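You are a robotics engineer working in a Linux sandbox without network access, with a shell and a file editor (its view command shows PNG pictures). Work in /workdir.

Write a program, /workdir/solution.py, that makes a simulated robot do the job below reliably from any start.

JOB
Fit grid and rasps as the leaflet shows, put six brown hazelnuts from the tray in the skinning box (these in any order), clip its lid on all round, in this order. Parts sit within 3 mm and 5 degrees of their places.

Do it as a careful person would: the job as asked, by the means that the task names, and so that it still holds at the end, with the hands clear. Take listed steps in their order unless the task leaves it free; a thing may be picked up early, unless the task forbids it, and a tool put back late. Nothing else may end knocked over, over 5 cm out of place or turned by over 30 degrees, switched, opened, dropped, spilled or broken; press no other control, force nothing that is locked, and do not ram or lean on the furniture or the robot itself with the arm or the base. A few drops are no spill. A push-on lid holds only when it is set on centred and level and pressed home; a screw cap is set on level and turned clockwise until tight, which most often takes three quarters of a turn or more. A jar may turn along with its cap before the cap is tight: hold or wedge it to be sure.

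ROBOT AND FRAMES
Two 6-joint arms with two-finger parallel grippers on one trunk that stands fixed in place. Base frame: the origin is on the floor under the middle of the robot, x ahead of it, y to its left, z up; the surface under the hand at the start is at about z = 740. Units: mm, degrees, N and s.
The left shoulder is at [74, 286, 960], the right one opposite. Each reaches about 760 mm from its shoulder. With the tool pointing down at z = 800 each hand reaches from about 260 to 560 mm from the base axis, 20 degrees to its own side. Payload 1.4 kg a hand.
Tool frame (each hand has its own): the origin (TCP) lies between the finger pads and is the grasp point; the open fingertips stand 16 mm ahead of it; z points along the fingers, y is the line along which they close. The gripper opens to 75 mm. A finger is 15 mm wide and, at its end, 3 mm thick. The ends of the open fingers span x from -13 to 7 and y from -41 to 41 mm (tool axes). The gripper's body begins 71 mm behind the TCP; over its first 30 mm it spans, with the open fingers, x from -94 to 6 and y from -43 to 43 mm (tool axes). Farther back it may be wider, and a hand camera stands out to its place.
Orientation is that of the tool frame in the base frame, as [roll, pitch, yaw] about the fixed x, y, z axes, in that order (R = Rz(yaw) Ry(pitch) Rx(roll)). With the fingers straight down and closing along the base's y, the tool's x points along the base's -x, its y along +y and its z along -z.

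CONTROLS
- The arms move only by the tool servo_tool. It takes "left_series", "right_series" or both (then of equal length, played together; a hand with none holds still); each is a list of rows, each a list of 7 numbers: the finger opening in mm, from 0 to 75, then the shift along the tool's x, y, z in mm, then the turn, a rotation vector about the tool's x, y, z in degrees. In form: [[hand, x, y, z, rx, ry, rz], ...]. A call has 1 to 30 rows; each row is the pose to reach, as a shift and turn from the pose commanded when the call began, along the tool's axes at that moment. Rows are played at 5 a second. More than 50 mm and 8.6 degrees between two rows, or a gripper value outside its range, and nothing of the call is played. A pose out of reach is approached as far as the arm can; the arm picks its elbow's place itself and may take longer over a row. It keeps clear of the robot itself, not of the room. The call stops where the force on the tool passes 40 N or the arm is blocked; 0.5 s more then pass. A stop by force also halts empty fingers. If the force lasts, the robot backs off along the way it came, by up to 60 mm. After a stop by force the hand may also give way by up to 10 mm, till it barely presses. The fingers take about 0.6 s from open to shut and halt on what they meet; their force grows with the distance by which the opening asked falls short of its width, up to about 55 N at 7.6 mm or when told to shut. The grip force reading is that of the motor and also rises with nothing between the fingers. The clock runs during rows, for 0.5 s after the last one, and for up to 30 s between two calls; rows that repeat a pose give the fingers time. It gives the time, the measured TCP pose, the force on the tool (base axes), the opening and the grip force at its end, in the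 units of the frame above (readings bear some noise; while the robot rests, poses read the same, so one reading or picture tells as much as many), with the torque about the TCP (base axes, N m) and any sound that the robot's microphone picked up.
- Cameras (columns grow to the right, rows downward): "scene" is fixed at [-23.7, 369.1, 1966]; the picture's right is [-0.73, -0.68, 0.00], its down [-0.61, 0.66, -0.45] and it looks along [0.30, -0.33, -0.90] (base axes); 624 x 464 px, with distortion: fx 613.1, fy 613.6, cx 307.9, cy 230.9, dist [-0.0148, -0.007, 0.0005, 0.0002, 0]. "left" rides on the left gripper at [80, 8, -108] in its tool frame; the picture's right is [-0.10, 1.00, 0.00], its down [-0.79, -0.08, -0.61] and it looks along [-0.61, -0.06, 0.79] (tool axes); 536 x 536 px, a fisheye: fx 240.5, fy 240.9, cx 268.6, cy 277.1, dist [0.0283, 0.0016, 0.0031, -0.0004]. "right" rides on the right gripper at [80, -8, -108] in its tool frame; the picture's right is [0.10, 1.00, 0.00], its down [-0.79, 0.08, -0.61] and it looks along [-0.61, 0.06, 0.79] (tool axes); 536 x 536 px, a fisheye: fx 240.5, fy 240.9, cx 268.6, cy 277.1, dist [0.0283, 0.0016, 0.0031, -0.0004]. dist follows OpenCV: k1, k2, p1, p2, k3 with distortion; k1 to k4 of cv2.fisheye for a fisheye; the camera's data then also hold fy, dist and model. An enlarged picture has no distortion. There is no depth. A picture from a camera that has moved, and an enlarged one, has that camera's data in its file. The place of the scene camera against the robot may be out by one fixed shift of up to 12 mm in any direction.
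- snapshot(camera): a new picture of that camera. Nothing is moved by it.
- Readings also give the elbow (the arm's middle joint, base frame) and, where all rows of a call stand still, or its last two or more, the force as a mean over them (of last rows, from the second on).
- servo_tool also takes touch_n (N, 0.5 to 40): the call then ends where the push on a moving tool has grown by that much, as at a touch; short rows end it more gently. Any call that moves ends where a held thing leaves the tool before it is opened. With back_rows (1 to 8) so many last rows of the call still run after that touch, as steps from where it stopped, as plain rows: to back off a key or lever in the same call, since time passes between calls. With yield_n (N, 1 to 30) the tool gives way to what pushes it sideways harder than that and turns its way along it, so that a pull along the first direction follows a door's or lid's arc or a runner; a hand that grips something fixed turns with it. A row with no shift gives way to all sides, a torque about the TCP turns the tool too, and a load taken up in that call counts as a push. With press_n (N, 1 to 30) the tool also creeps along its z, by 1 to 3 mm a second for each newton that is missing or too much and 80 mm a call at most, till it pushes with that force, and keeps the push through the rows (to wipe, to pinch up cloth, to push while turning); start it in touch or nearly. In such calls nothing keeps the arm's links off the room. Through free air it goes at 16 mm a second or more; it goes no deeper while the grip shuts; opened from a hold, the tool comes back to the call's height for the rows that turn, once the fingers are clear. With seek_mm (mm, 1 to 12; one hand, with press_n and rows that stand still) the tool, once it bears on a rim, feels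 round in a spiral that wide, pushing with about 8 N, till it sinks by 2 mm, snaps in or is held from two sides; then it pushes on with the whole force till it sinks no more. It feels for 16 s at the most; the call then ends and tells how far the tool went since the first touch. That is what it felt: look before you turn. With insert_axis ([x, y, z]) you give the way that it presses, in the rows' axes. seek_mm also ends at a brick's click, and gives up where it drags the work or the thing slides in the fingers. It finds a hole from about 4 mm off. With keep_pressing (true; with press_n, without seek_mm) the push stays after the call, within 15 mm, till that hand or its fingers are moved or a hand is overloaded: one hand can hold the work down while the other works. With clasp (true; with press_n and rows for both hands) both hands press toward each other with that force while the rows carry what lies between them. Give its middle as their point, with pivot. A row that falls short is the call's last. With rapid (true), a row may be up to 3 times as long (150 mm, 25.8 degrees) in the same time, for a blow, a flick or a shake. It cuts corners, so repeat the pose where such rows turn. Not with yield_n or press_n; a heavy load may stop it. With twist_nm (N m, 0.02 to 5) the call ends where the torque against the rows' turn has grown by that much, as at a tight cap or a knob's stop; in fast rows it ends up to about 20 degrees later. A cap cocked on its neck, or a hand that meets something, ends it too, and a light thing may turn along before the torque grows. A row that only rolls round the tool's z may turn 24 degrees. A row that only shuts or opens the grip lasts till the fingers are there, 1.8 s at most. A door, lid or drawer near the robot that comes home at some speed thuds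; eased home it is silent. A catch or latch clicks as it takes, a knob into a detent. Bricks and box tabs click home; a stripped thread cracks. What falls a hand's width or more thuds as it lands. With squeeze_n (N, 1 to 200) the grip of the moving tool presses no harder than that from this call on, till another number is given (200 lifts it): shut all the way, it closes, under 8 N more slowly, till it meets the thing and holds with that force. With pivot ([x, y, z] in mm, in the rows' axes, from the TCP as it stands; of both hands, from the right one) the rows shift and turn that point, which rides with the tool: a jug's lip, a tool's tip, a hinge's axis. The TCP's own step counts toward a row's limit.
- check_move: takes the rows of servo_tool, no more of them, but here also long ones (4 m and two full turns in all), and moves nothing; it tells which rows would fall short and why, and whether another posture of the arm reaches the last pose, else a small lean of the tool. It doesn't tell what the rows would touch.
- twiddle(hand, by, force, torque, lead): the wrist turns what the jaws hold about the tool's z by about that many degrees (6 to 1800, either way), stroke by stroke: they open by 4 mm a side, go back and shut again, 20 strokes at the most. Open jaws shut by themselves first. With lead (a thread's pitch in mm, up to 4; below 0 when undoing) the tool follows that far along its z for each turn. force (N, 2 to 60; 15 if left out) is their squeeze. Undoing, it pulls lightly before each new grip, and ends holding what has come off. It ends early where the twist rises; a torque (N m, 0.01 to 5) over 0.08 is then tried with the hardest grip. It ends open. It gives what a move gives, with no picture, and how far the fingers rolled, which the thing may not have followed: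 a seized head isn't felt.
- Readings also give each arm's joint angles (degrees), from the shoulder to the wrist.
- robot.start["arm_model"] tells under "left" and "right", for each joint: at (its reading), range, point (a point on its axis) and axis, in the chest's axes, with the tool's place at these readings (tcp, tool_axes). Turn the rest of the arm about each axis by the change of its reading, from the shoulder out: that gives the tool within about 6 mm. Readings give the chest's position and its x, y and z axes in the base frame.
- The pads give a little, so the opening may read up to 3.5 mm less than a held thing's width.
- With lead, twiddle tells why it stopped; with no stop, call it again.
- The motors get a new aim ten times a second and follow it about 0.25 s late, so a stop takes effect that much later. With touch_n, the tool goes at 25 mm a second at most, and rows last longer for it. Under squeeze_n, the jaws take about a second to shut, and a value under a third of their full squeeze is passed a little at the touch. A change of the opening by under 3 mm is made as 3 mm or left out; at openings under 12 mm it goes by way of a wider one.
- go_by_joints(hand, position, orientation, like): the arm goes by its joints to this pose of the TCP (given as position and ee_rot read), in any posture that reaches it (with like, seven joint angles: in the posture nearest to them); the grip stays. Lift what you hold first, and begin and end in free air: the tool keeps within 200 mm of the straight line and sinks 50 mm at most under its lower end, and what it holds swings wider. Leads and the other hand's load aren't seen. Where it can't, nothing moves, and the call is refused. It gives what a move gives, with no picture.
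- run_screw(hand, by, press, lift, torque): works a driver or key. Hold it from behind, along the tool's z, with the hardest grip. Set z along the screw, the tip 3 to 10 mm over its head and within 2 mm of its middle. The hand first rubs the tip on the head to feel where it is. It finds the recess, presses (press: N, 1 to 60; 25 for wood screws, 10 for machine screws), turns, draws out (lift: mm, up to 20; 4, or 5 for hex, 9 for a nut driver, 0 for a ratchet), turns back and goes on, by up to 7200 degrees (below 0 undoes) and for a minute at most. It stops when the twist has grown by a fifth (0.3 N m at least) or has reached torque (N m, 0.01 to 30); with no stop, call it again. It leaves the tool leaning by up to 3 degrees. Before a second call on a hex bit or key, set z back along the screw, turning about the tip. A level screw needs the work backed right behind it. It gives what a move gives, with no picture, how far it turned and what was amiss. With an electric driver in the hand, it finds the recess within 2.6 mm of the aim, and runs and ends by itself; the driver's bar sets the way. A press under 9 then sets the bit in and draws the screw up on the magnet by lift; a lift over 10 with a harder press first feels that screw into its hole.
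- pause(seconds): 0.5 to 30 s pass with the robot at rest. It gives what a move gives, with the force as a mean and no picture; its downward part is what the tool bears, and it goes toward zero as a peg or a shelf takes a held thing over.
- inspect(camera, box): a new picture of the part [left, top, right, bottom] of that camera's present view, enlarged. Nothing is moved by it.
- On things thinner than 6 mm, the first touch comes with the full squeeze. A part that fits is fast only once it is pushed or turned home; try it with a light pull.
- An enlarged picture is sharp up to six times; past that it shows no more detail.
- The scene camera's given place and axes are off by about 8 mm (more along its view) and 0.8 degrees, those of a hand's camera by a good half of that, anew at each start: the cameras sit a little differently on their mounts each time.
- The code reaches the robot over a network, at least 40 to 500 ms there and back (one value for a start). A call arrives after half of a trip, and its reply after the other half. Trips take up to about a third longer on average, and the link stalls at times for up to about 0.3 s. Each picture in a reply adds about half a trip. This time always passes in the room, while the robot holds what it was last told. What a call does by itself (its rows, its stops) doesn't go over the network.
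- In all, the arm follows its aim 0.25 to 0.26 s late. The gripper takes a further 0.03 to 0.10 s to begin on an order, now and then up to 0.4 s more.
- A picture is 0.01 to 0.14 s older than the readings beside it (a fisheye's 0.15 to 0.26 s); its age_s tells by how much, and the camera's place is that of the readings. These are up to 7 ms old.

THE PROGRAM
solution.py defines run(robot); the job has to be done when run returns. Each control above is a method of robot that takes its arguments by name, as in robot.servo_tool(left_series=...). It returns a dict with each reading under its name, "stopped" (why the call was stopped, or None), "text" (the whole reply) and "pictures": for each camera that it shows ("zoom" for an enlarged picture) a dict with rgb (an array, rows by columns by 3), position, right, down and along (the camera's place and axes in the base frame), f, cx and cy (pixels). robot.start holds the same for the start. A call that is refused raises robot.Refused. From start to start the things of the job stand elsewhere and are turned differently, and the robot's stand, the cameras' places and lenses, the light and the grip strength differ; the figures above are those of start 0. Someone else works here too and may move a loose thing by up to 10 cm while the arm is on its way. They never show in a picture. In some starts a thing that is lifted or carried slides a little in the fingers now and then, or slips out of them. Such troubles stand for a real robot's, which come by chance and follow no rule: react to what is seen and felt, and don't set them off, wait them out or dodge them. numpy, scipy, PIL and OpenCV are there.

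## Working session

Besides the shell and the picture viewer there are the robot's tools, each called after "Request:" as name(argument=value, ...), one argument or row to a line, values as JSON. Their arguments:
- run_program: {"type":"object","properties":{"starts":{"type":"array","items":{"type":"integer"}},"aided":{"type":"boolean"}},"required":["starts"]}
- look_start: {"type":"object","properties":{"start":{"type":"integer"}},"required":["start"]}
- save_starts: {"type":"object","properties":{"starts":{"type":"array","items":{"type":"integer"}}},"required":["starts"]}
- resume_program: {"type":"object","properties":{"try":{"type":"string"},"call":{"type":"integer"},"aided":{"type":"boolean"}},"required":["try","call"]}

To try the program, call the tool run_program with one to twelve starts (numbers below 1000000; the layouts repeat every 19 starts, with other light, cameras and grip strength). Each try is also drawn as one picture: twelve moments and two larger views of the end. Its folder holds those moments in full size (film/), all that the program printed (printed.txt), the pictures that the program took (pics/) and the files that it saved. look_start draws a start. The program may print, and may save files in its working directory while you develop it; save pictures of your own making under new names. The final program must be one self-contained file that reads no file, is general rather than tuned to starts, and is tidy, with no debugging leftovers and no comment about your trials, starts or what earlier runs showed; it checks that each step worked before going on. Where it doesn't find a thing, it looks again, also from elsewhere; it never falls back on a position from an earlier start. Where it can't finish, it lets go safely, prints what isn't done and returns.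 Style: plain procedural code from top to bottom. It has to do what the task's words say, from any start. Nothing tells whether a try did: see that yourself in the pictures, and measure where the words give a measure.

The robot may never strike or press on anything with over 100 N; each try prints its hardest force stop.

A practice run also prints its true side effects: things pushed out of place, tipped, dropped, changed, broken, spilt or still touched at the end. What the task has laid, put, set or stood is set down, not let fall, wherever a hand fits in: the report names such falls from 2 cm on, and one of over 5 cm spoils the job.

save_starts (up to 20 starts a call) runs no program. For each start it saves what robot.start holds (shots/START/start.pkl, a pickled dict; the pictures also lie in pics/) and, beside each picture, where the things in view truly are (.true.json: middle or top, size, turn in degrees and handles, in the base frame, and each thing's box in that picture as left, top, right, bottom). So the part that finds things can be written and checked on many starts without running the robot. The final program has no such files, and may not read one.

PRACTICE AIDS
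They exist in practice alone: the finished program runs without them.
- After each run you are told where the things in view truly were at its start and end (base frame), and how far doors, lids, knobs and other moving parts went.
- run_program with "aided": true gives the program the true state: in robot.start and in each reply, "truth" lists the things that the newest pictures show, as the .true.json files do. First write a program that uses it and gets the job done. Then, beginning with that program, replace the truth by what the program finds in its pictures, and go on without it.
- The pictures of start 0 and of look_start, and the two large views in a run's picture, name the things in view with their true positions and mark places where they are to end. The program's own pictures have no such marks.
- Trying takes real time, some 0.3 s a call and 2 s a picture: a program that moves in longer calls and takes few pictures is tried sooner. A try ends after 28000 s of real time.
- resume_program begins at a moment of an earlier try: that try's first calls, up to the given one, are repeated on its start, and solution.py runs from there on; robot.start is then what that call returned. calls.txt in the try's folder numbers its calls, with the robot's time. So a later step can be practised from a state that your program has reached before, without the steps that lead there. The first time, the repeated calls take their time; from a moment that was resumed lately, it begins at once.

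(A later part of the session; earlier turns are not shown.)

```bash
cd /workdir; cat src/d_arm.py src/e_room.py src/f_move.py
```

```text
# ------------------------------------------------------------------ the arms and their errors

LOWEST = np.array([-120.0, -80.0, 24.0, -85.0, -85.0, -115.0])
HIGHEST = np.array([120.0, 110.0, 165.0, 85.0, 85.0, 115.0])
FOOT = {hand: shift(60, 300 * side, 960) for hand, side in SIDE.items()}
STIFFNESS = np.array([80.0, 80.0, 80.0, 10.0, 10.0, 10.0])  # N m per radian
FRICTION = np.array([0.1, 0.29, 0.19, 0.18, 0.2, 0.13])  # degrees by which a joint trails its command
WRIST_TO_TOOL = DOWN @ shift(44, 0, 166.3)

# Expected value and spread of each kind of error in an arm's readings.
ARM_ERRORS = dict(zero=([0] * 6, [1.2, 1.5, 1.5, 3, 3, 3]),
                  sag=([0, 0.03, 0.02, 0.5, 0.8, 0], [0.01, 0.08, 0.1, 0.3, 0.5, 0.01]),
                  play=([0] * 6, [0.1, 0.08, 0.1, 0.2, 0.2, 0.25]),
                  foot=([0, 0, 0, 0, -0.6, 0], [7, 7, 7, 0.5, 0.5, 0.01]),
                  camera=([0] * 6, [4, 4, 4, 0.4, 0.4, 0.4]))
RASPS = ("first rasp", "second rasp")
UNKNOWNS = [*itertools.product(SIDE, ARM_ERRORS), "box", "grid", "lid", *RASPS, "rack", "tray", "nut"]
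SLOT = {key: slice(6 * k, 6 * k + 6) for k, key in enumerate(UNKNOWNS)}


def links(q):
    """Frames of the elbow, the forearm's end, the wrist and the tool on the arm's foot."""
    q = np.moveaxis(np.asarray(q, float), -1, 0)
    elbow = spin(Z, q[0]) @ shift(20) @ spin(Y, q[1]) @ shift(z=264) @ spin(Y, q[2] - 90)
    forearm = elbow @ shift(245, 0, 60) @ spin(Y, q[3] - 90)
    wrist = forearm @ shift(z=-74) @ spin(X, q[4]) @ spin(Z, q[5])
    return elbow, forearm, wrist, wrist @ WRIST_TO_TOOL


def solve_joints(T):
    """Joint angles for tool poses on the arm's foot; out of reach, the elbow's angle lies beyond its range."""
    wrist = T @ inv(WRIST_TO_TOOL)
    swing = angle_of(wrist[..., 0, 3], wrist[..., 1, 3])
    W = shift(-20) @ spin(Z, -swing) @ wrist
    pitch = angle_of(W[..., 2, 2], W[..., 0, 2])
    roll = angle_of(np.hypot(W[..., 2, 2], W[..., 0, 2]), -W[..., 1, 2])
    out, up = W[..., 0, 3] + 74 * sin(pitch), W[..., 2, 3] + 74 * cos(pitch)
    forearm = np.hypot(245, 60)
    bend = np.degrees(np.arccos(np.clip((out ** 2 + up ** 2 - 264 ** 2 - forearm ** 2) / (528 * forearm), -1, 1)))
    shoulder = angle_of(up, out) - angle_of(264 + forearm * cos(bend), forearm * sin(bend))
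    elbow = bend + angle_of(245, 60)
    return np.stack([swing, shoulder, elbow, pitch + 180 - shoulder - elbow, roll,
                     angle_of(W[..., 1, 1], W[..., 1, 0])], -1)


def joint_errors(hand, q, errors):
    """How far the joints truly stand from their readings: zero error, play, and sag under the arm's weight."""
    upper, fore = q[..., 1], q[..., 1] + q[..., 2] - 90
    pitch = fore + q[..., 3] - 90
    wrist = 0.23 * cos(pitch) - (1.01 + 0.48 * cos(q[..., 4])) * sin(pitch)
    elbow = wrist + 4.65 * cos(fore) + 1.35 * sin(fore)
    load = np.stack([0 * upper, elbow + 7.7 * sin(upper), elbow, wrist, -0.48 * sin(q[..., 4]) * cos(pitch),
                     0 * upper], -1)
    return sum(errors[..., SLOT[hand, kind]] * factor for kind, factor in (("zero", 1), ("play", 1), ("sag", load)))


def foot_pose(hand, errors=None):
    return FOOT[hand] @ step_pose((state["errors"] if errors is None else errors)[..., SLOT[hand, "foot"]])


def true_links(hand, q=None, errors=None):
    q = arms[hand]["q"] if q is None else np.asarray(q, float)
    errors = state["errors"] if errors is None else errors
    return [foot_pose(hand, errors) @ link for link in links(q + joint_errors(hand, q, errors))]


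def tool_pose(hand, q=None, errors=None):
    return true_links(hand, q, errors)[-1]


def camera_mount(hand, errors=None):
    return arms[hand]["mount"] @ step_pose((state["errors"] if errors is None else errors)[..., SLOT[hand, "camera"]])


def camera_pose(hand, errors=None):
    return tool_pose(hand, errors=errors) @ camera_mount(hand, errors)


def joints_for(hand, T):
    """The readings at which the tool truly stands at these poses."""
    q = solve_joints(inv(foot_pose(hand)) @ T)
    return q - joint_errors(hand, q - joint_errors(hand, q, state["errors"]), state["errors"])


def pushing(hand, T, force):
    """The command with which the soft arm stands at pose T while its fingertips push with the force."""
    q = joints_for(hand, T)
    tips = apply(tool_pose(hand, q + 0.01 * np.eye(7, 6, -1)), [(0, 0, 14)])[:, 0]
    torque = np.degrees(tips[1:] - tips[0]) @ force / 10
    return q + np.degrees(torque / STIFFNESS)


def joint_room(q):
    return np.minimum(q - LOWEST, HIGHEST - q).min(-1)


# ------------------------------------------------------------------ one Kalman filter for arms and things

def reset(key, spread, value=0.0):
    slot = SLOT[key]
    state["errors"][slot] = value
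    state["cover"][slot, :] = state["cover"][:, slot] = 0
    state["cover"][slot, slot] = np.diag(np.square(spread))


def pose_of(name, errors=None):
    """Pose of a hand or a thing in the room."""
    errors = state["errors"] if errors is None else errors
    if name in SIDE:
        return tool_pose(name, errors=errors)
    T = things[name]["T"] @ step_pose(errors[..., SLOT[name]])
    return pose_of(things[name]["carrier"], errors) @ T if things[name]["carrier"] else T


def believe(name, T, spread, carrier=None):
    """Takes a thing to be at a pose, give or take the spread, and to move with its carrier from now on."""
    things.setdefault(name, {}).update(T=inv(pose_of(carrier)) @ T if carrier else T, carrier=carrier)
    reset(name, spread)


def loosen(name, spread, about=None):
    """Allows that a thing has moved by the spread, given along its own axes or those of another pose."""
    frame = np.eye(4) if about is None else inv(pose_of(name)) @ about
    steps = step_of(frame @ step_pose(np.diag(spread)) @ inv(frame))
    state["cover"][SLOT[name], SLOT[name]] += steps.T @ steps


def forget_play(hand, kept):
    slot = SLOT[hand, "play"]
    state["errors"][slot] *= kept
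    state["cover"][slot, :] *= kept
    state["cover"][:, slot] *= kept
    state["cover"][slot, slot] += (1 - kept ** 2) * np.diag(np.square(ARM_ERRORS["play"][1]))


def linearise(predict, errors, T=None):
    """The step from T to the predicted pose, and how it changes with each error."""
    poses = predict(errors + 0.01 * np.eye(len(errors) + 1, len(errors), -1))
    steps = step_of(inv(poses[0] if T is None else T) @ poses)
    return steps[0], (steps[1:] - steps[0]).T * 100


def uncertainty(predict):
    H = linearise(predict, state["errors"])[1]
    return H @ state["cover"] @ H.T


def absorb(predict, fit, limit=40.0):
    """Corrects the estimate by a fitted pose, unless the two disagree by more than chance allows."""
    noise = 2 * fit["cover"] + np.diag([0.2, 0.2, 0.35, 0.15, 0.15, 0.08]) ** 2
    errors = state["errors"]
    for _ in range(3):
        miss, H = linearise(predict, errors, fit["T"])
        news = fit["bias"] - miss + H @ (errors - state["errors"])
        weight = inv(H @ state["cover"] @ H.T + noise)
        gain = state["cover"] @ H.T @ weight
        errors = state["errors"] + gain @ news
    fit["surprise"] = news @ weight @ news
    if fit["surprise"] < limit:
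        cover = state["cover"] - gain @ H @ state["cover"]
        state.update(errors=errors, cover=(cover + cover.T) / 2)
    return fit["surprise"] < limit


# ------------------------------------------------------------------ room to move

def walls(a, b, thickness, height):
    return ([((s * (a - thickness), s * a), (-b, b), (0, height)) for s in (1, -1)]
            + [((-a, a), (s * (b - thickness), s * b), (0, height)) for s in (1, -1)])


BULK = dict(box=walls(85, 55, 3, 70) + [((-85, 85), (-55, 55), (0, 15))],
            grid=[((-63, 63), (-50.5, 50.5), (0, 11)), ((-6.5, 6.5), (-6.5, 6.5), (0, 48))],
            rasp=[((-2, 2), (-51, 51), (0, 56)), ((2, 22), (-2, 2), (30, 56))],
            lid=[((-90, 90), (-60, 60), (0, 10)), ((-119, 119), (-28, 28), (2, 8)), ((-45, 45), (-89, 89), (2, 8)),
                 ((-30, 30), (-7, 7), (10, 34))],
            rack=[((-55, 55), (-40, 40), (0, 38))],
            tray=walls(90, 75, 14, 16),
            nut=[((-7, 7), (-7, 7), (-7, 7))])
STAND = (np.eye(4), ((-300, 135), (-450, 450), (0, 895)))
FOREARM = ((0, 275), (-40, 40), (25, 95))
WRIST = ((-35, 105), (-40, 40), (-105, 30))
GRIPPER = [((-97, 7), (-45, 45), (-125, -62)), ((-72, -16), (-28, 28), (-195, -125)), ((0, 97), (-20, 20), (-130, -102))]


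def kind_of(name):
    return name.split()[-1]


def spaced(first, last, spacing):
    return np.linspace(first, last, 2 + int(np.max(norm(np.subtract(last, first), axis=-1)) / spacing))


def skin(first, last, spacing):
    """Points on the four sides between two four-cornered cross-sections."""
    return np.vstack([spaced(section[k - 1], section[k], spacing)[1:]
                      for section in spaced(first, last, spacing) for k in range(4)])


def block_skin(xs, ys, zs, spacing):
    return skin(*(block((x,), ys, zs)[[0, 1, 3, 2]] for x in xs), spacing)


def hand_points(gap):
    parts = [block_skin(*sides, 20) for sides in GRIPPER]
    for finger in finger_sections(gap):
        parts += [skin(finger[0], finger[2], 5), skin(finger[2], finger[3], 9)]
    return np.vstack(parts)


def arm_blocks(hand, q=None):
    elbow, forearm, _, tool = true_links(hand, q)
    slices = [np.linspace(finger[0], finger[3], 4)[k:k + 2].reshape(-1, 3)
              for finger in finger_sections(arms[hand]["gap"]) for k in range(3)]
    fingers = [np.c_[part.min(0), part.max(0)] for part in slices]
    return [(elbow, FOREARM), (forearm, WRIST)] + [(tool, sides) for sides in GRIPPER + fingers]


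def thing_blocks(name, T=None):
    return [(pose_of(name) if T is None else T, sides) for sides in BULK[kind_of(name)]]


def obstacles(*without):
    """Blocks, each with its frame, that a hand must keep off: the stand, the table, the leaflet and the things."""
    return ([STAND, (shift(z=TABLE), ((-2000, 2000), (-2000, 2000), (-500, 0))),
             (state["leaflet"] @ spin(Y, 32), ((0, 200), (-600, 600), (-100, 340)))]
            + [part for name in things if name not in without for part in thing_blocks(name)]
            + [(shift(*nut), BULK["nut"][0]) for nut in state["nuts"]])


def distance_to(points, blocks):
    """For each set of points, the least distance (up to 40 mm) to any of the blocks."""
    least = np.full(points.shape[:-2], 40.0)
    for T, sides in blocks:
        low, high = np.sort(sides).T
        beyond = abs(apply(inv(T @ shift(*(low + high) / 2)), points)) - (high - low) / 2
        least = np.minimum(least, np.maximum(np.maximum(beyond[..., 0], beyond[..., 1]), beyond[..., 2]).min(-1))
    return least


def thing_points(name):
    return np.vstack([block_skin(*sides, 12) for sides in BULK[kind_of(name)]])


def held_by(hand):
    return [name for name in things if things[name]["carrier"] == hand]


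def clearance(hand, q, gap, blocks, load=()):
    points = np.vstack([hand_points(gap)] + [apply(inv(tool_pose(hand)) @ pose_of(name), thing_points(name))
                                             for name in load])
    _, forearm, _, tool = true_links(hand, q)
    return distance_to(np.concatenate([apply(tool, points), apply(forearm, block_skin(*WRIST, 40))], -2), blocks)


def awkwardness(hand, poses, gap, blocks, cost=0.0, most=400):
    """Adds to each pose's cost for nearness to joint limits and to obstacles; infinite where it can't be taken."""
    q = joints_for(hand, poses)
    room = joint_room(q)
    cost = cost + np.where(room > 0, 20 / (abs(room) + 4), np.inf) + (q[:, 4] / 50) ** 2
    best = np.argsort(cost)[:min(most, np.isfinite(cost).sum())]
    total = np.full(len(poses), np.inf)
    if len(best):
        free = clearance(hand, q[best], gap, blocks)
        total[best] = cost[best] + np.where(free > 1.5, 12 / np.maximum(free, 1.5), np.inf)
    return total


# ------------------------------------------------------------------ moving

def require(condition, complaint):
    if not condition:
        raise RuntimeError(complaint)


def take_readings(reply):
    for hand, arm in arms.items():
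        roll, pitch, yaw = reply[hand + "_ee_rot"]
        read = shift(*reply[hand + "_position"]) @ spin(Z, yaw) @ spin(Y, pitch) @ spin(X, roll)
        arm.update(read=read, q=solve_joints(inv(FOOT[hand]) @ read), gap=reply[hand + "_finger_gap"],
                   force=np.array(reply[hand + "_ft_force"]))


def picture_pose(picture):
    T = shift(*picture["position"])
    T[:3, :3] = Rotation.from_matrix(np.array([picture[axis] for axis in ("right", "down", "along")]).T).as_matrix()
    return T


def begin(robot):
    things.clear()
    arms.update(left={}, right={})
    state.clear()
    state.update(robot=robot, sounds="", nuts=[], delivered=0, leaflet=shift(600, 0, TABLE), errors=np.zeros(6 * len(SLOT)), cover=np.eye(6 * len(SLOT)))
    take_readings(robot.start)
    for hand, arm in arms.items():
        lens = robot.start["pictures"][hand]
        arm.update(aim=arm["q"], trim=0.0, opening=min(arm["gap"], 75.0), lens=lens,
                   mount=inv(arm["read"]) @ picture_pose(lens))
        for kind, (value, spread) in ARM_ERRORS.items():
            reset((hand, kind), spread, value)


def play(hand, path, openings=None, **options):
    """Plays rows of joint angles and rests at the last. Tells whether they were played to their end."""
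    arm = arms[hand]
    openings = np.broadcast_to(arm["opening"] if openings is None else openings, len(path))
    rows = np.c_[openings, path][[*range(len(path)), -1]]
    for part in np.array_split(rows, 1 + len(rows) // 22):
        steps = step_of(inv(links(arm["aim"])[-1]) @ links(part[:, 1:])[-1])
        reply = state["robot"].servo_tool(**{hand + "_series": np.c_[part[:, 0], steps].tolist()}, **options)
        take_readings(reply)
        state["sounds"] += "".join(line for line in reply["text"].splitlines() if line.startswith("heard"))
        forget_play(hand, 0.85 * np.exp(-abs(part[-1, 1:] - arm["aim"]).max() / 20))
        arm.update(aim=arm["q"] if reply["stopped"] else part[-1, 1:], opening=part[-1, 0])
        if reply["stopped"]:
            return False
    return True


def straight(start, end, pace):
    """Poses along a straight line, at most pace millimetres apart."""
    step = step_of(inv(start) @ end)
    rows = 1 + int(max(norm(step[:3]) / pace, norm(step[3:]) / min(7.5, pace / 2)))
    return start @ step_pose(np.linspace(0, step, rows + 1)[1:])


def follow(hand, poses):
    """Goes through poses from where the tool really stands, leading each joint by its friction. Gives the miss."""
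    arm, path = arms[hand], joints_for(hand, poses)
    require(joint_room(path).min() > -3, "a pose is out of the arm's reach")
    aims = path + arm["trim"] + FRICTION * np.clip((path[-1] - arm["q"]) / 0.15, -1, 1)
    require(play(hand, np.vstack([joint_path([arm["aim"], aims[0]]), aims[1:], aims[-1:]])), "the arm was stopped")
    miss = (tool_pose(hand) - poses[-1])[:3, 3]
    if norm(miss) < 3.5:
        arm["trim"] = np.clip(0.9 * arm["trim"] + 0.3 * (path[-1] - arm["q"]), -0.4, 0.4)
    return miss


def slide(hand, T, pace=10.0):
    return follow(hand, straight(tool_pose(hand), T, pace))


def settle(hand, T, tolerance=1.5):
    for _ in range(3):
        if norm(slide(hand, T)) < tolerance:
            return


def press_down(hand, T, force):
    return play(hand, np.linspace(arms[hand]["aim"], pushing(hand, T, -force * UP), 6)[1:])


def set_fingers(hand, opening, **options):
    play(hand, [arms[hand]["aim"]] * 2, opening, **options)


def joint_path(corners):
    """Rows along straight lines in joint space, each within the limits of a row."""
    path = []
    for start, end in zip(corners, corners[1:]):
        tool = links(np.linspace(start, end, 31))[-1]
        steps = step_of(inv(tool[:-1]) @ tool[1:]) * 30
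        rows = 1 + int(max(norm(steps[:, :3], axis=1).max() / 28, norm(steps[:, 3:], axis=1).max() / 7.5))
        path += list(np.linspace(start, end, rows + 1)[1:])


def travel(hand, T):
    """Takes a hand, with what it holds, to a pose by the lowest way that keeps clear of everything."""
    start, end, load = arms[hand]["aim"], joints_for(hand, T), held_by(hand)
    require(joint_room(end) > -3, "a pose is out of the arm's reach")
    blocks, gap = obstacles(*load) + arm_blocks(OTHER[hand]), max(arms[hand]["gap"], arms[hand]["opening"])
    ends = clearance(hand, [start, end], gap, blocks, load)
    random = np.random.default_rng(0)
    for size in np.linspace(0, 1, 60):
        detours = size * (random.uniform(0, 1, (2, 1)) * (0, -70, 25, 20, 0, 0) + random.normal(0, 10, (2, 6)))
        corners = np.clip(np.linspace(start, end, 9)[[1, 7]] + detours, LOWEST - 3, HIGHEST + 3)
        path = joint_path([start, *corners, end] if size else [start, end])
        fine = np.vstack([(np.vstack([start, path[:-1]]) + path) / 2, path])
        away = norm(links(fine)[-1][:, None, :3, 3] - links([start, end])[-1][:, :3, 3], axis=2)
        if np.all(clearance(hand, fine, gap, blocks, load) > np.minimum(18, (ends - 3 + away / 8).min(1))):
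            require(play(hand, path), "the arm was stopped on its way")
            return
    raise RuntimeError("no free way was found for the arm")


def park(hand):
    side = SIDE[hand]
    T = tool_pose(hand, (40 * side, 0, 105, 65, 0, 0))
    if norm(step_of(inv(T) @ tool_pose(hand))) > 20:
        travel(hand, T)
```

```bash
cd /workdir; cat src/g_look.py src/h_find.py; cat dev/hooks.py dev/x3.py build.py dev/lg.sh dev/mv.py
```

```text
# ------------------------------------------------------------------ looking

def take_picture(hand, points=None, margin=12):
    """A picture from a hand's camera, enlarged round the given points of the room where that gains detail."""
    lens, picture = arms[hand]["lens"], None
    if points is not None:
        pixels = project(lens, apply(inv(camera_pose(hand)), points))
        centre = np.array([lens["cx"], lens["cy"]])
        low, high = np.clip([pixels.min(0) - margin, pixels.max(0) + margin], centre - 200, centre + 200)
        half = max((high - low).max() / 2, 40)
        middle = np.clip((low + high) / 2, centre - 200 + half, centre + 200 - half)
        if half < 160:
            box = [int(v) for v in (*(middle - half), *(middle + half))]
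            picture = state["robot"].inspect(camera=hand, box=box)["pictures"]["zoom"]
    picture = picture or state["robot"].snapshot(camera=hand)["pictures"][hand]
    camera = camera_pose(hand)
    grippers = [faces_of(apply(inv(camera) @ tool_pose(owner), solid)) for owner in SIDE
                for solid in finger_solids(arms[owner]["gap"]) + [block((-100, 8), (-62, 62), (-200, -58))]]
    return dict(picture, hand=hand, pose=camera, grippers=grippers, veil=solids_of(things.keys() & {"box"}, camera),
                float=picture["rgb"].astype(np.float32))


def solids_of(names, camera, margin=0.0):
    return [faces_of(apply(inv(camera) @ T, block(*sides))) - (0, 0, 0, margin)
            for name in names for T, sides in thing_blocks(name)]


def model_of(name):
    return things[name].get("model", MODELS[kind_of(name)])


def screens_for(picture, name):
    """The solids, in the camera's frame, that may hide a thing: the two grippers and the other parts."""
    others = [other for other in things if other != name and kind_of(other) in ("grid", "rasp", "rack", "lid")]
    return picture["grippers"] + solids_of(others, picture["pose"])


def measure(picture, name):
    """Fits a thing to a picture near where it is expected, and corrects the estimate. Tells whether it was there."""
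    def predict(errors):
        return inv(camera_pose(picture["hand"], errors)) @ pose_of(name, errors)

    model, screens = model_of(name), screens_for(picture, name)
    cover = uncertainty(predict) + np.diag([0.7, 0.7, 0.7, 0.3, 0.3, 0.3]) ** 2
    guesses = [predict(state["errors"])]
    if np.trace(cover) > 8:
        guesses.append(search(picture, model, guesses[0], np.linalg.cholesky(cover), screens)[0])
    reaches = (2.5, 2, 1.2, 1.2) if name == "grid" else (4, 3, 2, 1.2, 1.2)
    fit = max((refine(picture, model, T, cover, screens, reaches) for T in guesses), key=lambda fit: fit["share"])
    return fit["share"] > 0.62 and absorb(predict, fit)


def picture_of(hand, *names):
    return take_picture(hand, np.vstack([apply(pose_of(name), model_of(name)["corners"]) for name in names]))


def track(picture, name):
    """Measures a thing that may have been nudged along the table, alone or with the box."""
    mover = "box" if things[name]["carrier"] == "box" else name
    for spread in (0.4, 4.0):
        before = state["cover"].copy()
        loosen(mover, spread * np.array([1, 1, 0, 0, 0, 0.6]), shift(*pose_of(mover)[:3, 3]))
        if measure(picture, name):
            return True
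        state["cover"] = before
    return False


def spots_on(name, a, b, height):
    return apply(pose_of(name), block(np.arange(-a, a + 1, 1.5), np.arange(-b, b + 1, 1.5), (height,)))


def track_nut(picture, colour):
    found = find_nuts([picture], spots_on("nut", 10, 10, 0), colour)
    if found:
        believe("nut", shift(*found[0]), np.ones(6))
    return bool(found)


def find_again(hand, *names):
    """Measures things in one new picture. Tells whether the first of them was there."""
    picture = picture_of(hand, *names)
    if names == ("nut",):
        return any(track_nut(picture, colour) for colour in ("brown", "reddish"))
    return [track(picture, name) for name in names][0]


def find_camera(hand):
    """Measures where the camera sits on its mount, from a picture of the fingertips."""
    def predict(errors):
        return inv(camera_mount(hand, errors))

    picture = take_picture(hand, apply(tool_pose(hand), block((-30, 7), (-48, 48), (-25, 16))))
    model = make_model("dark", finger_solids(arms[hand]["gap"]), piece=4.0)
    T = predict(state["errors"])
    screens = [faces_of(apply(T, block((-100, 8), (-70, 70), (-130, -22))))]
    cover = uncertainty(predict) + np.diag([0.5, 0.5, 0.5, 0.05, 0.05, 0.05]) ** 2
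    T = search(picture, model, T, np.linalg.cholesky(cover), screens, (5, 2.5))[0]
    fit = refine(picture, model, T, cover, screens, (2, 1.2, 0.8, 0.8))
    return fit["share"] > 0.75 and absorb(predict, fit)


def view(name, hands=SIDE, roll=None):
    """Takes a camera close to a thing, straight above it or with the wrist rolled as told. Gives the hand."""
    yaw, tilt, lean, back = combinations(range(0, 360, 15), range(-20, 50, 10), (-20, 0, 20), (90, 120, 160, 220, 300))
    place = pose_of(name)[:2, 3]
    poses = shift(*place, TABLE + 35) @ pinch(yaw, tilt, 16) @ spin(X, lean) @ shift(-30, 0, -back)
    choices = []
    for hand in hands:
        cost = abs(back - 110) / 30 + np.where(poses[:, 2, 3] > TABLE + 110, 0, np.inf)
        if roll is None:
            cost += norm((poses @ camera_mount(hand))[:, :2, 3] - place, axis=1) / 15
        else:
            cost += ((joints_for(hand, poses)[:, 5] - roll) / 30) ** 2
        cost = awkwardness(hand, poses, arms[hand]["opening"], obstacles(), cost)
        choices.append((cost.min(), hand, cost.argmin()))
    cost, hand, k = min(choices)
    require(np.isfinite(cost), f"no camera can get near the {name}")
    park(OTHER[hand])
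    travel(hand, poses[k])
    return hand


# ------------------------------------------------------------------ finding the things

def survey_pictures():
    """Pictures of the whole table, from three places with each hand."""
    pictures = []
    for hand, side in SIDE.items():
        park(OTHER[hand])
        arms[hand]["opening"] = 75.0
        for x, y, z, tilt in ((330, 200, 990, 0), (430, 90, 985, 22), (460, 330, 995, 14)):
            travel(hand, shift(x, y * side, z) @ pinch(0, tilt, 16))
            pictures.append(take_picture(hand))
    return pictures


# ================================================================== development hooks
import pickle, time, builtins


def print(*a, **k):
    with open("log.txt", "a") as f:
        builtins.print(*a, **k, file=f)
    if not str(a[0] if a else "").startswith("   "):
        builtins.print(*a, **k)


np.set_printoptions(precision=1, suppress=True, linewidth=170)
DEV = dict(n=0, calls=0, truth={}, pic=None, fits=[])
TRUE_NAME = {"box": "skinning box", "grid": "grid", "lid": "skinning box lid", "rasp": "rasp plate", "rack": "plate rack", "tray": "tray", "nut": "brown hazelnut"}


class Spy:
    def __init__(self, robot):
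        self.robot, self.start, self.Refused = robot, robot.start, robot.Refused
        if len(robot.start["pictures"]) < 3:
            self.start = dict(robot.start, pictures={c: self.snapshot(camera=c)["pictures"][c] for c in ("scene", "left", "right")})
        self.note(robot.start)

    def note(self, r):
        if r.get("truth"):
            DEV["last"] = r["truth"]
            for t in r["truth"]:
                DEV["truth"][t["name"]] = t
        DEV["t"] = r.get("t", DEV.get("t"))

    def __getattr__(self, name):
        def call(**kw):
            r = getattr(self.robot, name)(**kw)
            DEV["calls"] += 1
            self.note(r)
            if name == "servo_tool":
                DEV["reply"] = r
                extra = [l for l in r["text"].splitlines() if not l.startswith(("left_", "right_", "chest", "t:", "stops so far", "stopped in", "left joints allow", "right joints allow"))]
                if r["stopped"] or extra:
                    print("   !", DEV["calls"], r["stopped"], "|".join(extra)[:300])
            return r
        return call


def flush_picture():
    p = DEV["pic"]
    if p is not None:
        im = p["rgb"].copy()
        for f in DEV["fits"]:
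            if "edges" in f:
                e = f["edges"]
                for u, a, ok in zip(e["pixel"], e["along"], f["found"]):
                    cv2.line(im, tuple(((u - .5 * a) * 16).astype(int)), tuple(((u + .5 * a) * 16).astype(int)), (0, 0, 255) if ok else (255, 0, 0), 1, cv2.LINE_AA, 4)
        cv2.imwrite(f"o{DEV['n']:03d}.jpg", im[:, :, ::-1])
    DEV.update(pic=None, fits=[])


def dump_state():
    return dict(calls=DEV["calls"], state={k: v for k, v in state.items() if k not in ("robot", "views")}, things={k: {a: b for a, b in v.items() if a != "model"} for k, v in things.items()},
                arms={h: {k: v for k, v in a.items() if k != "lens"} for h, a in arms.items()})


_take_picture, _refine, _measure, _begin = take_picture, refine, measure, begin


def begin(robot):
    _begin(Spy(robot))


def take_picture(hand, *a, **k):
    flush_picture()
    p = _take_picture(hand, *a, **k)
    DEV.update(pic=p, n=DEV["calls"])
    pickle.dump(dict(dump_state(), pic={k: v for k, v in p.items() if k not in ("float",)}, truth=DEV.get("last")), open(f"log{DEV['n']:03d}.pkl", "wb"))
    return p


def refine(*a, **k):
    f = _refine(*a, **k)
    DEV.setdefault("tries", []).append(f)
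    return f


def measure(picture, name, *a, **k):
    DEV["tries"] = []
    before = inv(camera_pose(picture["hand"])) @ pose_of(name)
    ok = _measure(picture, name, *a, **k)
    f = max(DEV["tries"], key=lambda f: (("surprise" in f), f["share"]))
    DEV["fits"].append(f)
    d = step_of(inv(before) @ inv(camera_pose(picture["hand"])) @ pose_of(name))
    print(f"   {DEV['n']} {picture['hand'][0]} {name}: {'ok' if ok else 'NO'} {f['share']:.2f}/{f['count']} s{f.get('surprise', -1):.0f}", *d.round(1))
    return ok


def scene_picture(tag, around=None, radius=170):
    p = state["robot"].start["pictures"]["scene"]
    c = apply(inv(picture_pose(p)), pose_of("box")[:3, 3] + 50 * UP if around is None else around)
    u, w = project(p, c), p["f"] * radius / c[2]
    u = np.clip(u, w, np.array(p["rgb"].shape[1::-1]) - w)
    r = state["robot"].inspect(camera="scene", box=[int(v) for v in (*(u - w), *(u + w))])
    cv2.imwrite(f"s{DEV['calls']:03d}_{tag}.jpg", r["pictures"]["zoom"]["rgb"][:, :, ::-1])
    return r


def tell(*names):
    for t in DEV.get("last") or []:
        if any(n in t["name"] for n in names) and "inside" not in t["name"]:
            print("   truth", t["name"], *[t[k] for k in ("centre", "yaw", "tilt", "now") if k in t])


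def checkpoint(tag):
    print("==", tag, DEV["calls"])
    pickle.dump(dump_state(), open(f"ck_{DEV['calls']:03d}.pkl", "wb"))


def restore(robot, data):
    DEV["calls"] = data.get("calls", 88)
    begin(robot)
    state.update(data["state"])
    things.update(data["things"])
    for h in SIDE:
        arms[h].update(data["arms"][h])


_play = play
MOVES = []


def play(h, path, *a, **k):
    before = (arms[h]["aim"].copy(), arms[h]["q"].copy())
    r = _play(h, path, *a, **k)
    MOVES.append(dict(h=h, call=DEV["calls"], before=before, path=np.array(path), q=arms[h]["q"], F=arms[h]["force"], M=DEV["reply"][h + "_wrist_torque"], ok=r, gap=arms[h]["gap"]))
    pickle.dump(MOVES, open("moves.pkl", "wb"))
    return r


def brief(*names):
    print("   T", *[f'{t["name"].replace("skinning ", "").replace("box ", "")} {[int(c) for c in t["centre"]] if "now" not in t else ""} {t.get("yaw", "")} {t.get("now", t.get("tilt"))};' for t in DEV.get("last") or [] if any(n in t["name"] for n in names) and "inside" not in t["name"]])


_follow = follow


def follow(h, poses):
    m = _follow(h, poses)
    print("   >", DEV["calls"], h[0], "miss", *m.round(1), "gap", arms[h]["gap"], *[step_of(inv(pose_of("box")) @ pose_of(n))[:3] for n in held_by(h)])
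    return m


def truth_locate(lists):
    seen = []
    for t in sum(lists, []):
        if "centre" in t and not any(t["name"] == o["name"] and norm(np.subtract(t["centre"], o["centre"])) < 4 for o in seen):
            seen.append(t)
    k = 0
    for t in seen:
        for name, true in TRUE_NAME.items():
            if t["name"] == true and name != "nut":
                T = shift(*t["centre"][:2], t["foot_top_z"][0]) @ spin(Z, t["yaw"])
                if name == "rasp":
                    name, T, k = RASPS[k], T @ spin(Z, 180) @ shift(-10), k + 1
                if name not in things or not things[name]["carrier"]:
                    believe(name, T, (1, 1, .2, .1, .1, .7))
    P = np.vstack([apply(pose_of(k), thing_points(k)) for k in things])
    state.update(leaflet=shift(pose_of("box")[0, 3] + 110, 0, TABLE), table=ConvexHull(P[:, :2]).equations)
    state["true nuts"] = [(t["name"], np.array(t["centre"])) for t in seen if "hazel" in t["name"]]


_measure2, _take_picture2 = measure, take_picture
LISTS = []


def take_picture(*a, **k):
    p = _take_picture2(*a, **k)
    LISTS.append(DEV["last"])
    return p


def measure(picture, name):
    return True if name == "nut" else _measure2(picture, name)


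def setup(robot):
    begin(robot)
    LISTS.append(DEV["last"])
    for h in SIDE:
        find_camera(h)
    survey_pictures()
    truth_locate(LISTS)
    for h in ("right", "left"):
        arms[h]["opening"] = 16
        for name, turn in (("grid", 0), ("box", -60), ("box", 60), ("grid", 30)):
            view(name, [h], turn)
            measure(picture_of(h, name), name)
        find_camera(h)
    survey_pictures()


STEPS = [("grid", fit_grid), ("near", bring_box_near), ("rasp1", lambda: fit_rasp(RASPS[0])), ("rasp2", lambda: fit_rasp(RASPS[1])), ("nuts", fill_box), ("lid", fit_lid), ("clips", clip_lid)]


def run(robot):
    import traceback
    try:
        if "CK" in globals():
            restore(robot, CK)
        else:
            setup(robot)
            state["step"] = 0
            checkpoint("calibrated")
        for tag, f in STEPS[state["step"]:]:
            try:
                f()
            except RuntimeError as e:
                if "isn't where" not in str(e) or held_by("left") + held_by("right"):
                    raise
                print("RETRY", e)
                LISTS.clear()
                survey_pictures()
                truth_locate(LISTS)
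                f()
            state["step"] += 1
            brief("box", "grid", "rasp")
            checkpoint(tag)
        for h in SIDE:
            park(h)
    except Exception:
        print(traceback.format_exc()[-500:])
    scene_picture("end")
    flush_picture()
import sys,glob,base64,zlib
# usage: build.py [dev script|-] [checkpoint]
out=''.join(open(f).read() for f in sorted(glob.glob('/workdir/src/*.py')))
if len(sys.argv)>1:
    out+=open('/workdir/dev/hooks.py').read()
    if len(sys.argv)>2:
        out+='\nimport base64,zlib\nCK=pickle.loads(zlib.decompress(base64.b64decode(%r)))\n'%base64.b64encode(zlib.compress(open(sys.argv[2],'rb').read()))
    if sys.argv[1]!='-': out+=''.join(open('/workdir/dev/'+f+'.py').read() for f in sys.argv[1].split('+'))
open('/workdir/solution.py','w').write(out);compile(out,'solution.py','exec')
#!/bin/bash
# lg.sh run from to
awk -v a=$2 -v b=$3 '{n=($1==">"||$1=="!")?$2:$1; if(n+0>0) c=n+0; if(c>=a&&c<=b) print}' /workdir/runs/$1/log.txt | grep -v '^  File\|^    ' | cut -c1-170
from util import *
import os
s=load_src();np.set_printoptions(precision=1,suppress=True,linewidth=190)
def use(l):
    s.state.update(l['state']);s.things.clear();s.things.update(l['things']);s.arms.update(l['arms'])
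if __name__=='__main__':
  run,a,b,name=sys.argv[1],int(sys.argv[2]),int(sys.argv[3]),sys.argv[4]
  M=pickle.load(open(f'../runs/{run}/moves.pkl','rb'))
  idx=sorted(int(os.path.basename(f)[3:-4]) for f in glob.glob(f'../runs/{run}/log*.pkl'))
  for m in M:
    if a<=m['call']<=b:
        i=min([i for i in idx if i>m['call']] or idx[-1:])
        l=pickle.load(open(f'../runs/{run}/log{i:03d}.pkl','rb'))
        if l['things'][name]['carrier'] not in s.SIDE: l=pickle.load(open(f'../runs/{run}/log{max(j for j in idx if j<m["call"]):03d}.pkl','rb'))
        use(l);h=m['h'];s.arms[h]['q']=m['q']
        R=s.inv(s.pose_of('box'))@s.pose_of(name)
        if R[0,0]<0:R=s.spin(2,180)@R
        tr=[t['centre'] for t in l['truth'] if t['name'] in('skinning box',name)] if i==m['call']+1 else ''
        print(m['call'],len(m['path']),s.step_of(R),'lag',(s.tool_pose(h)-s.tool_pose(h,m['path'][-1]))[:3,3],'dq',m['q']-m['path'][-1],tr)
```

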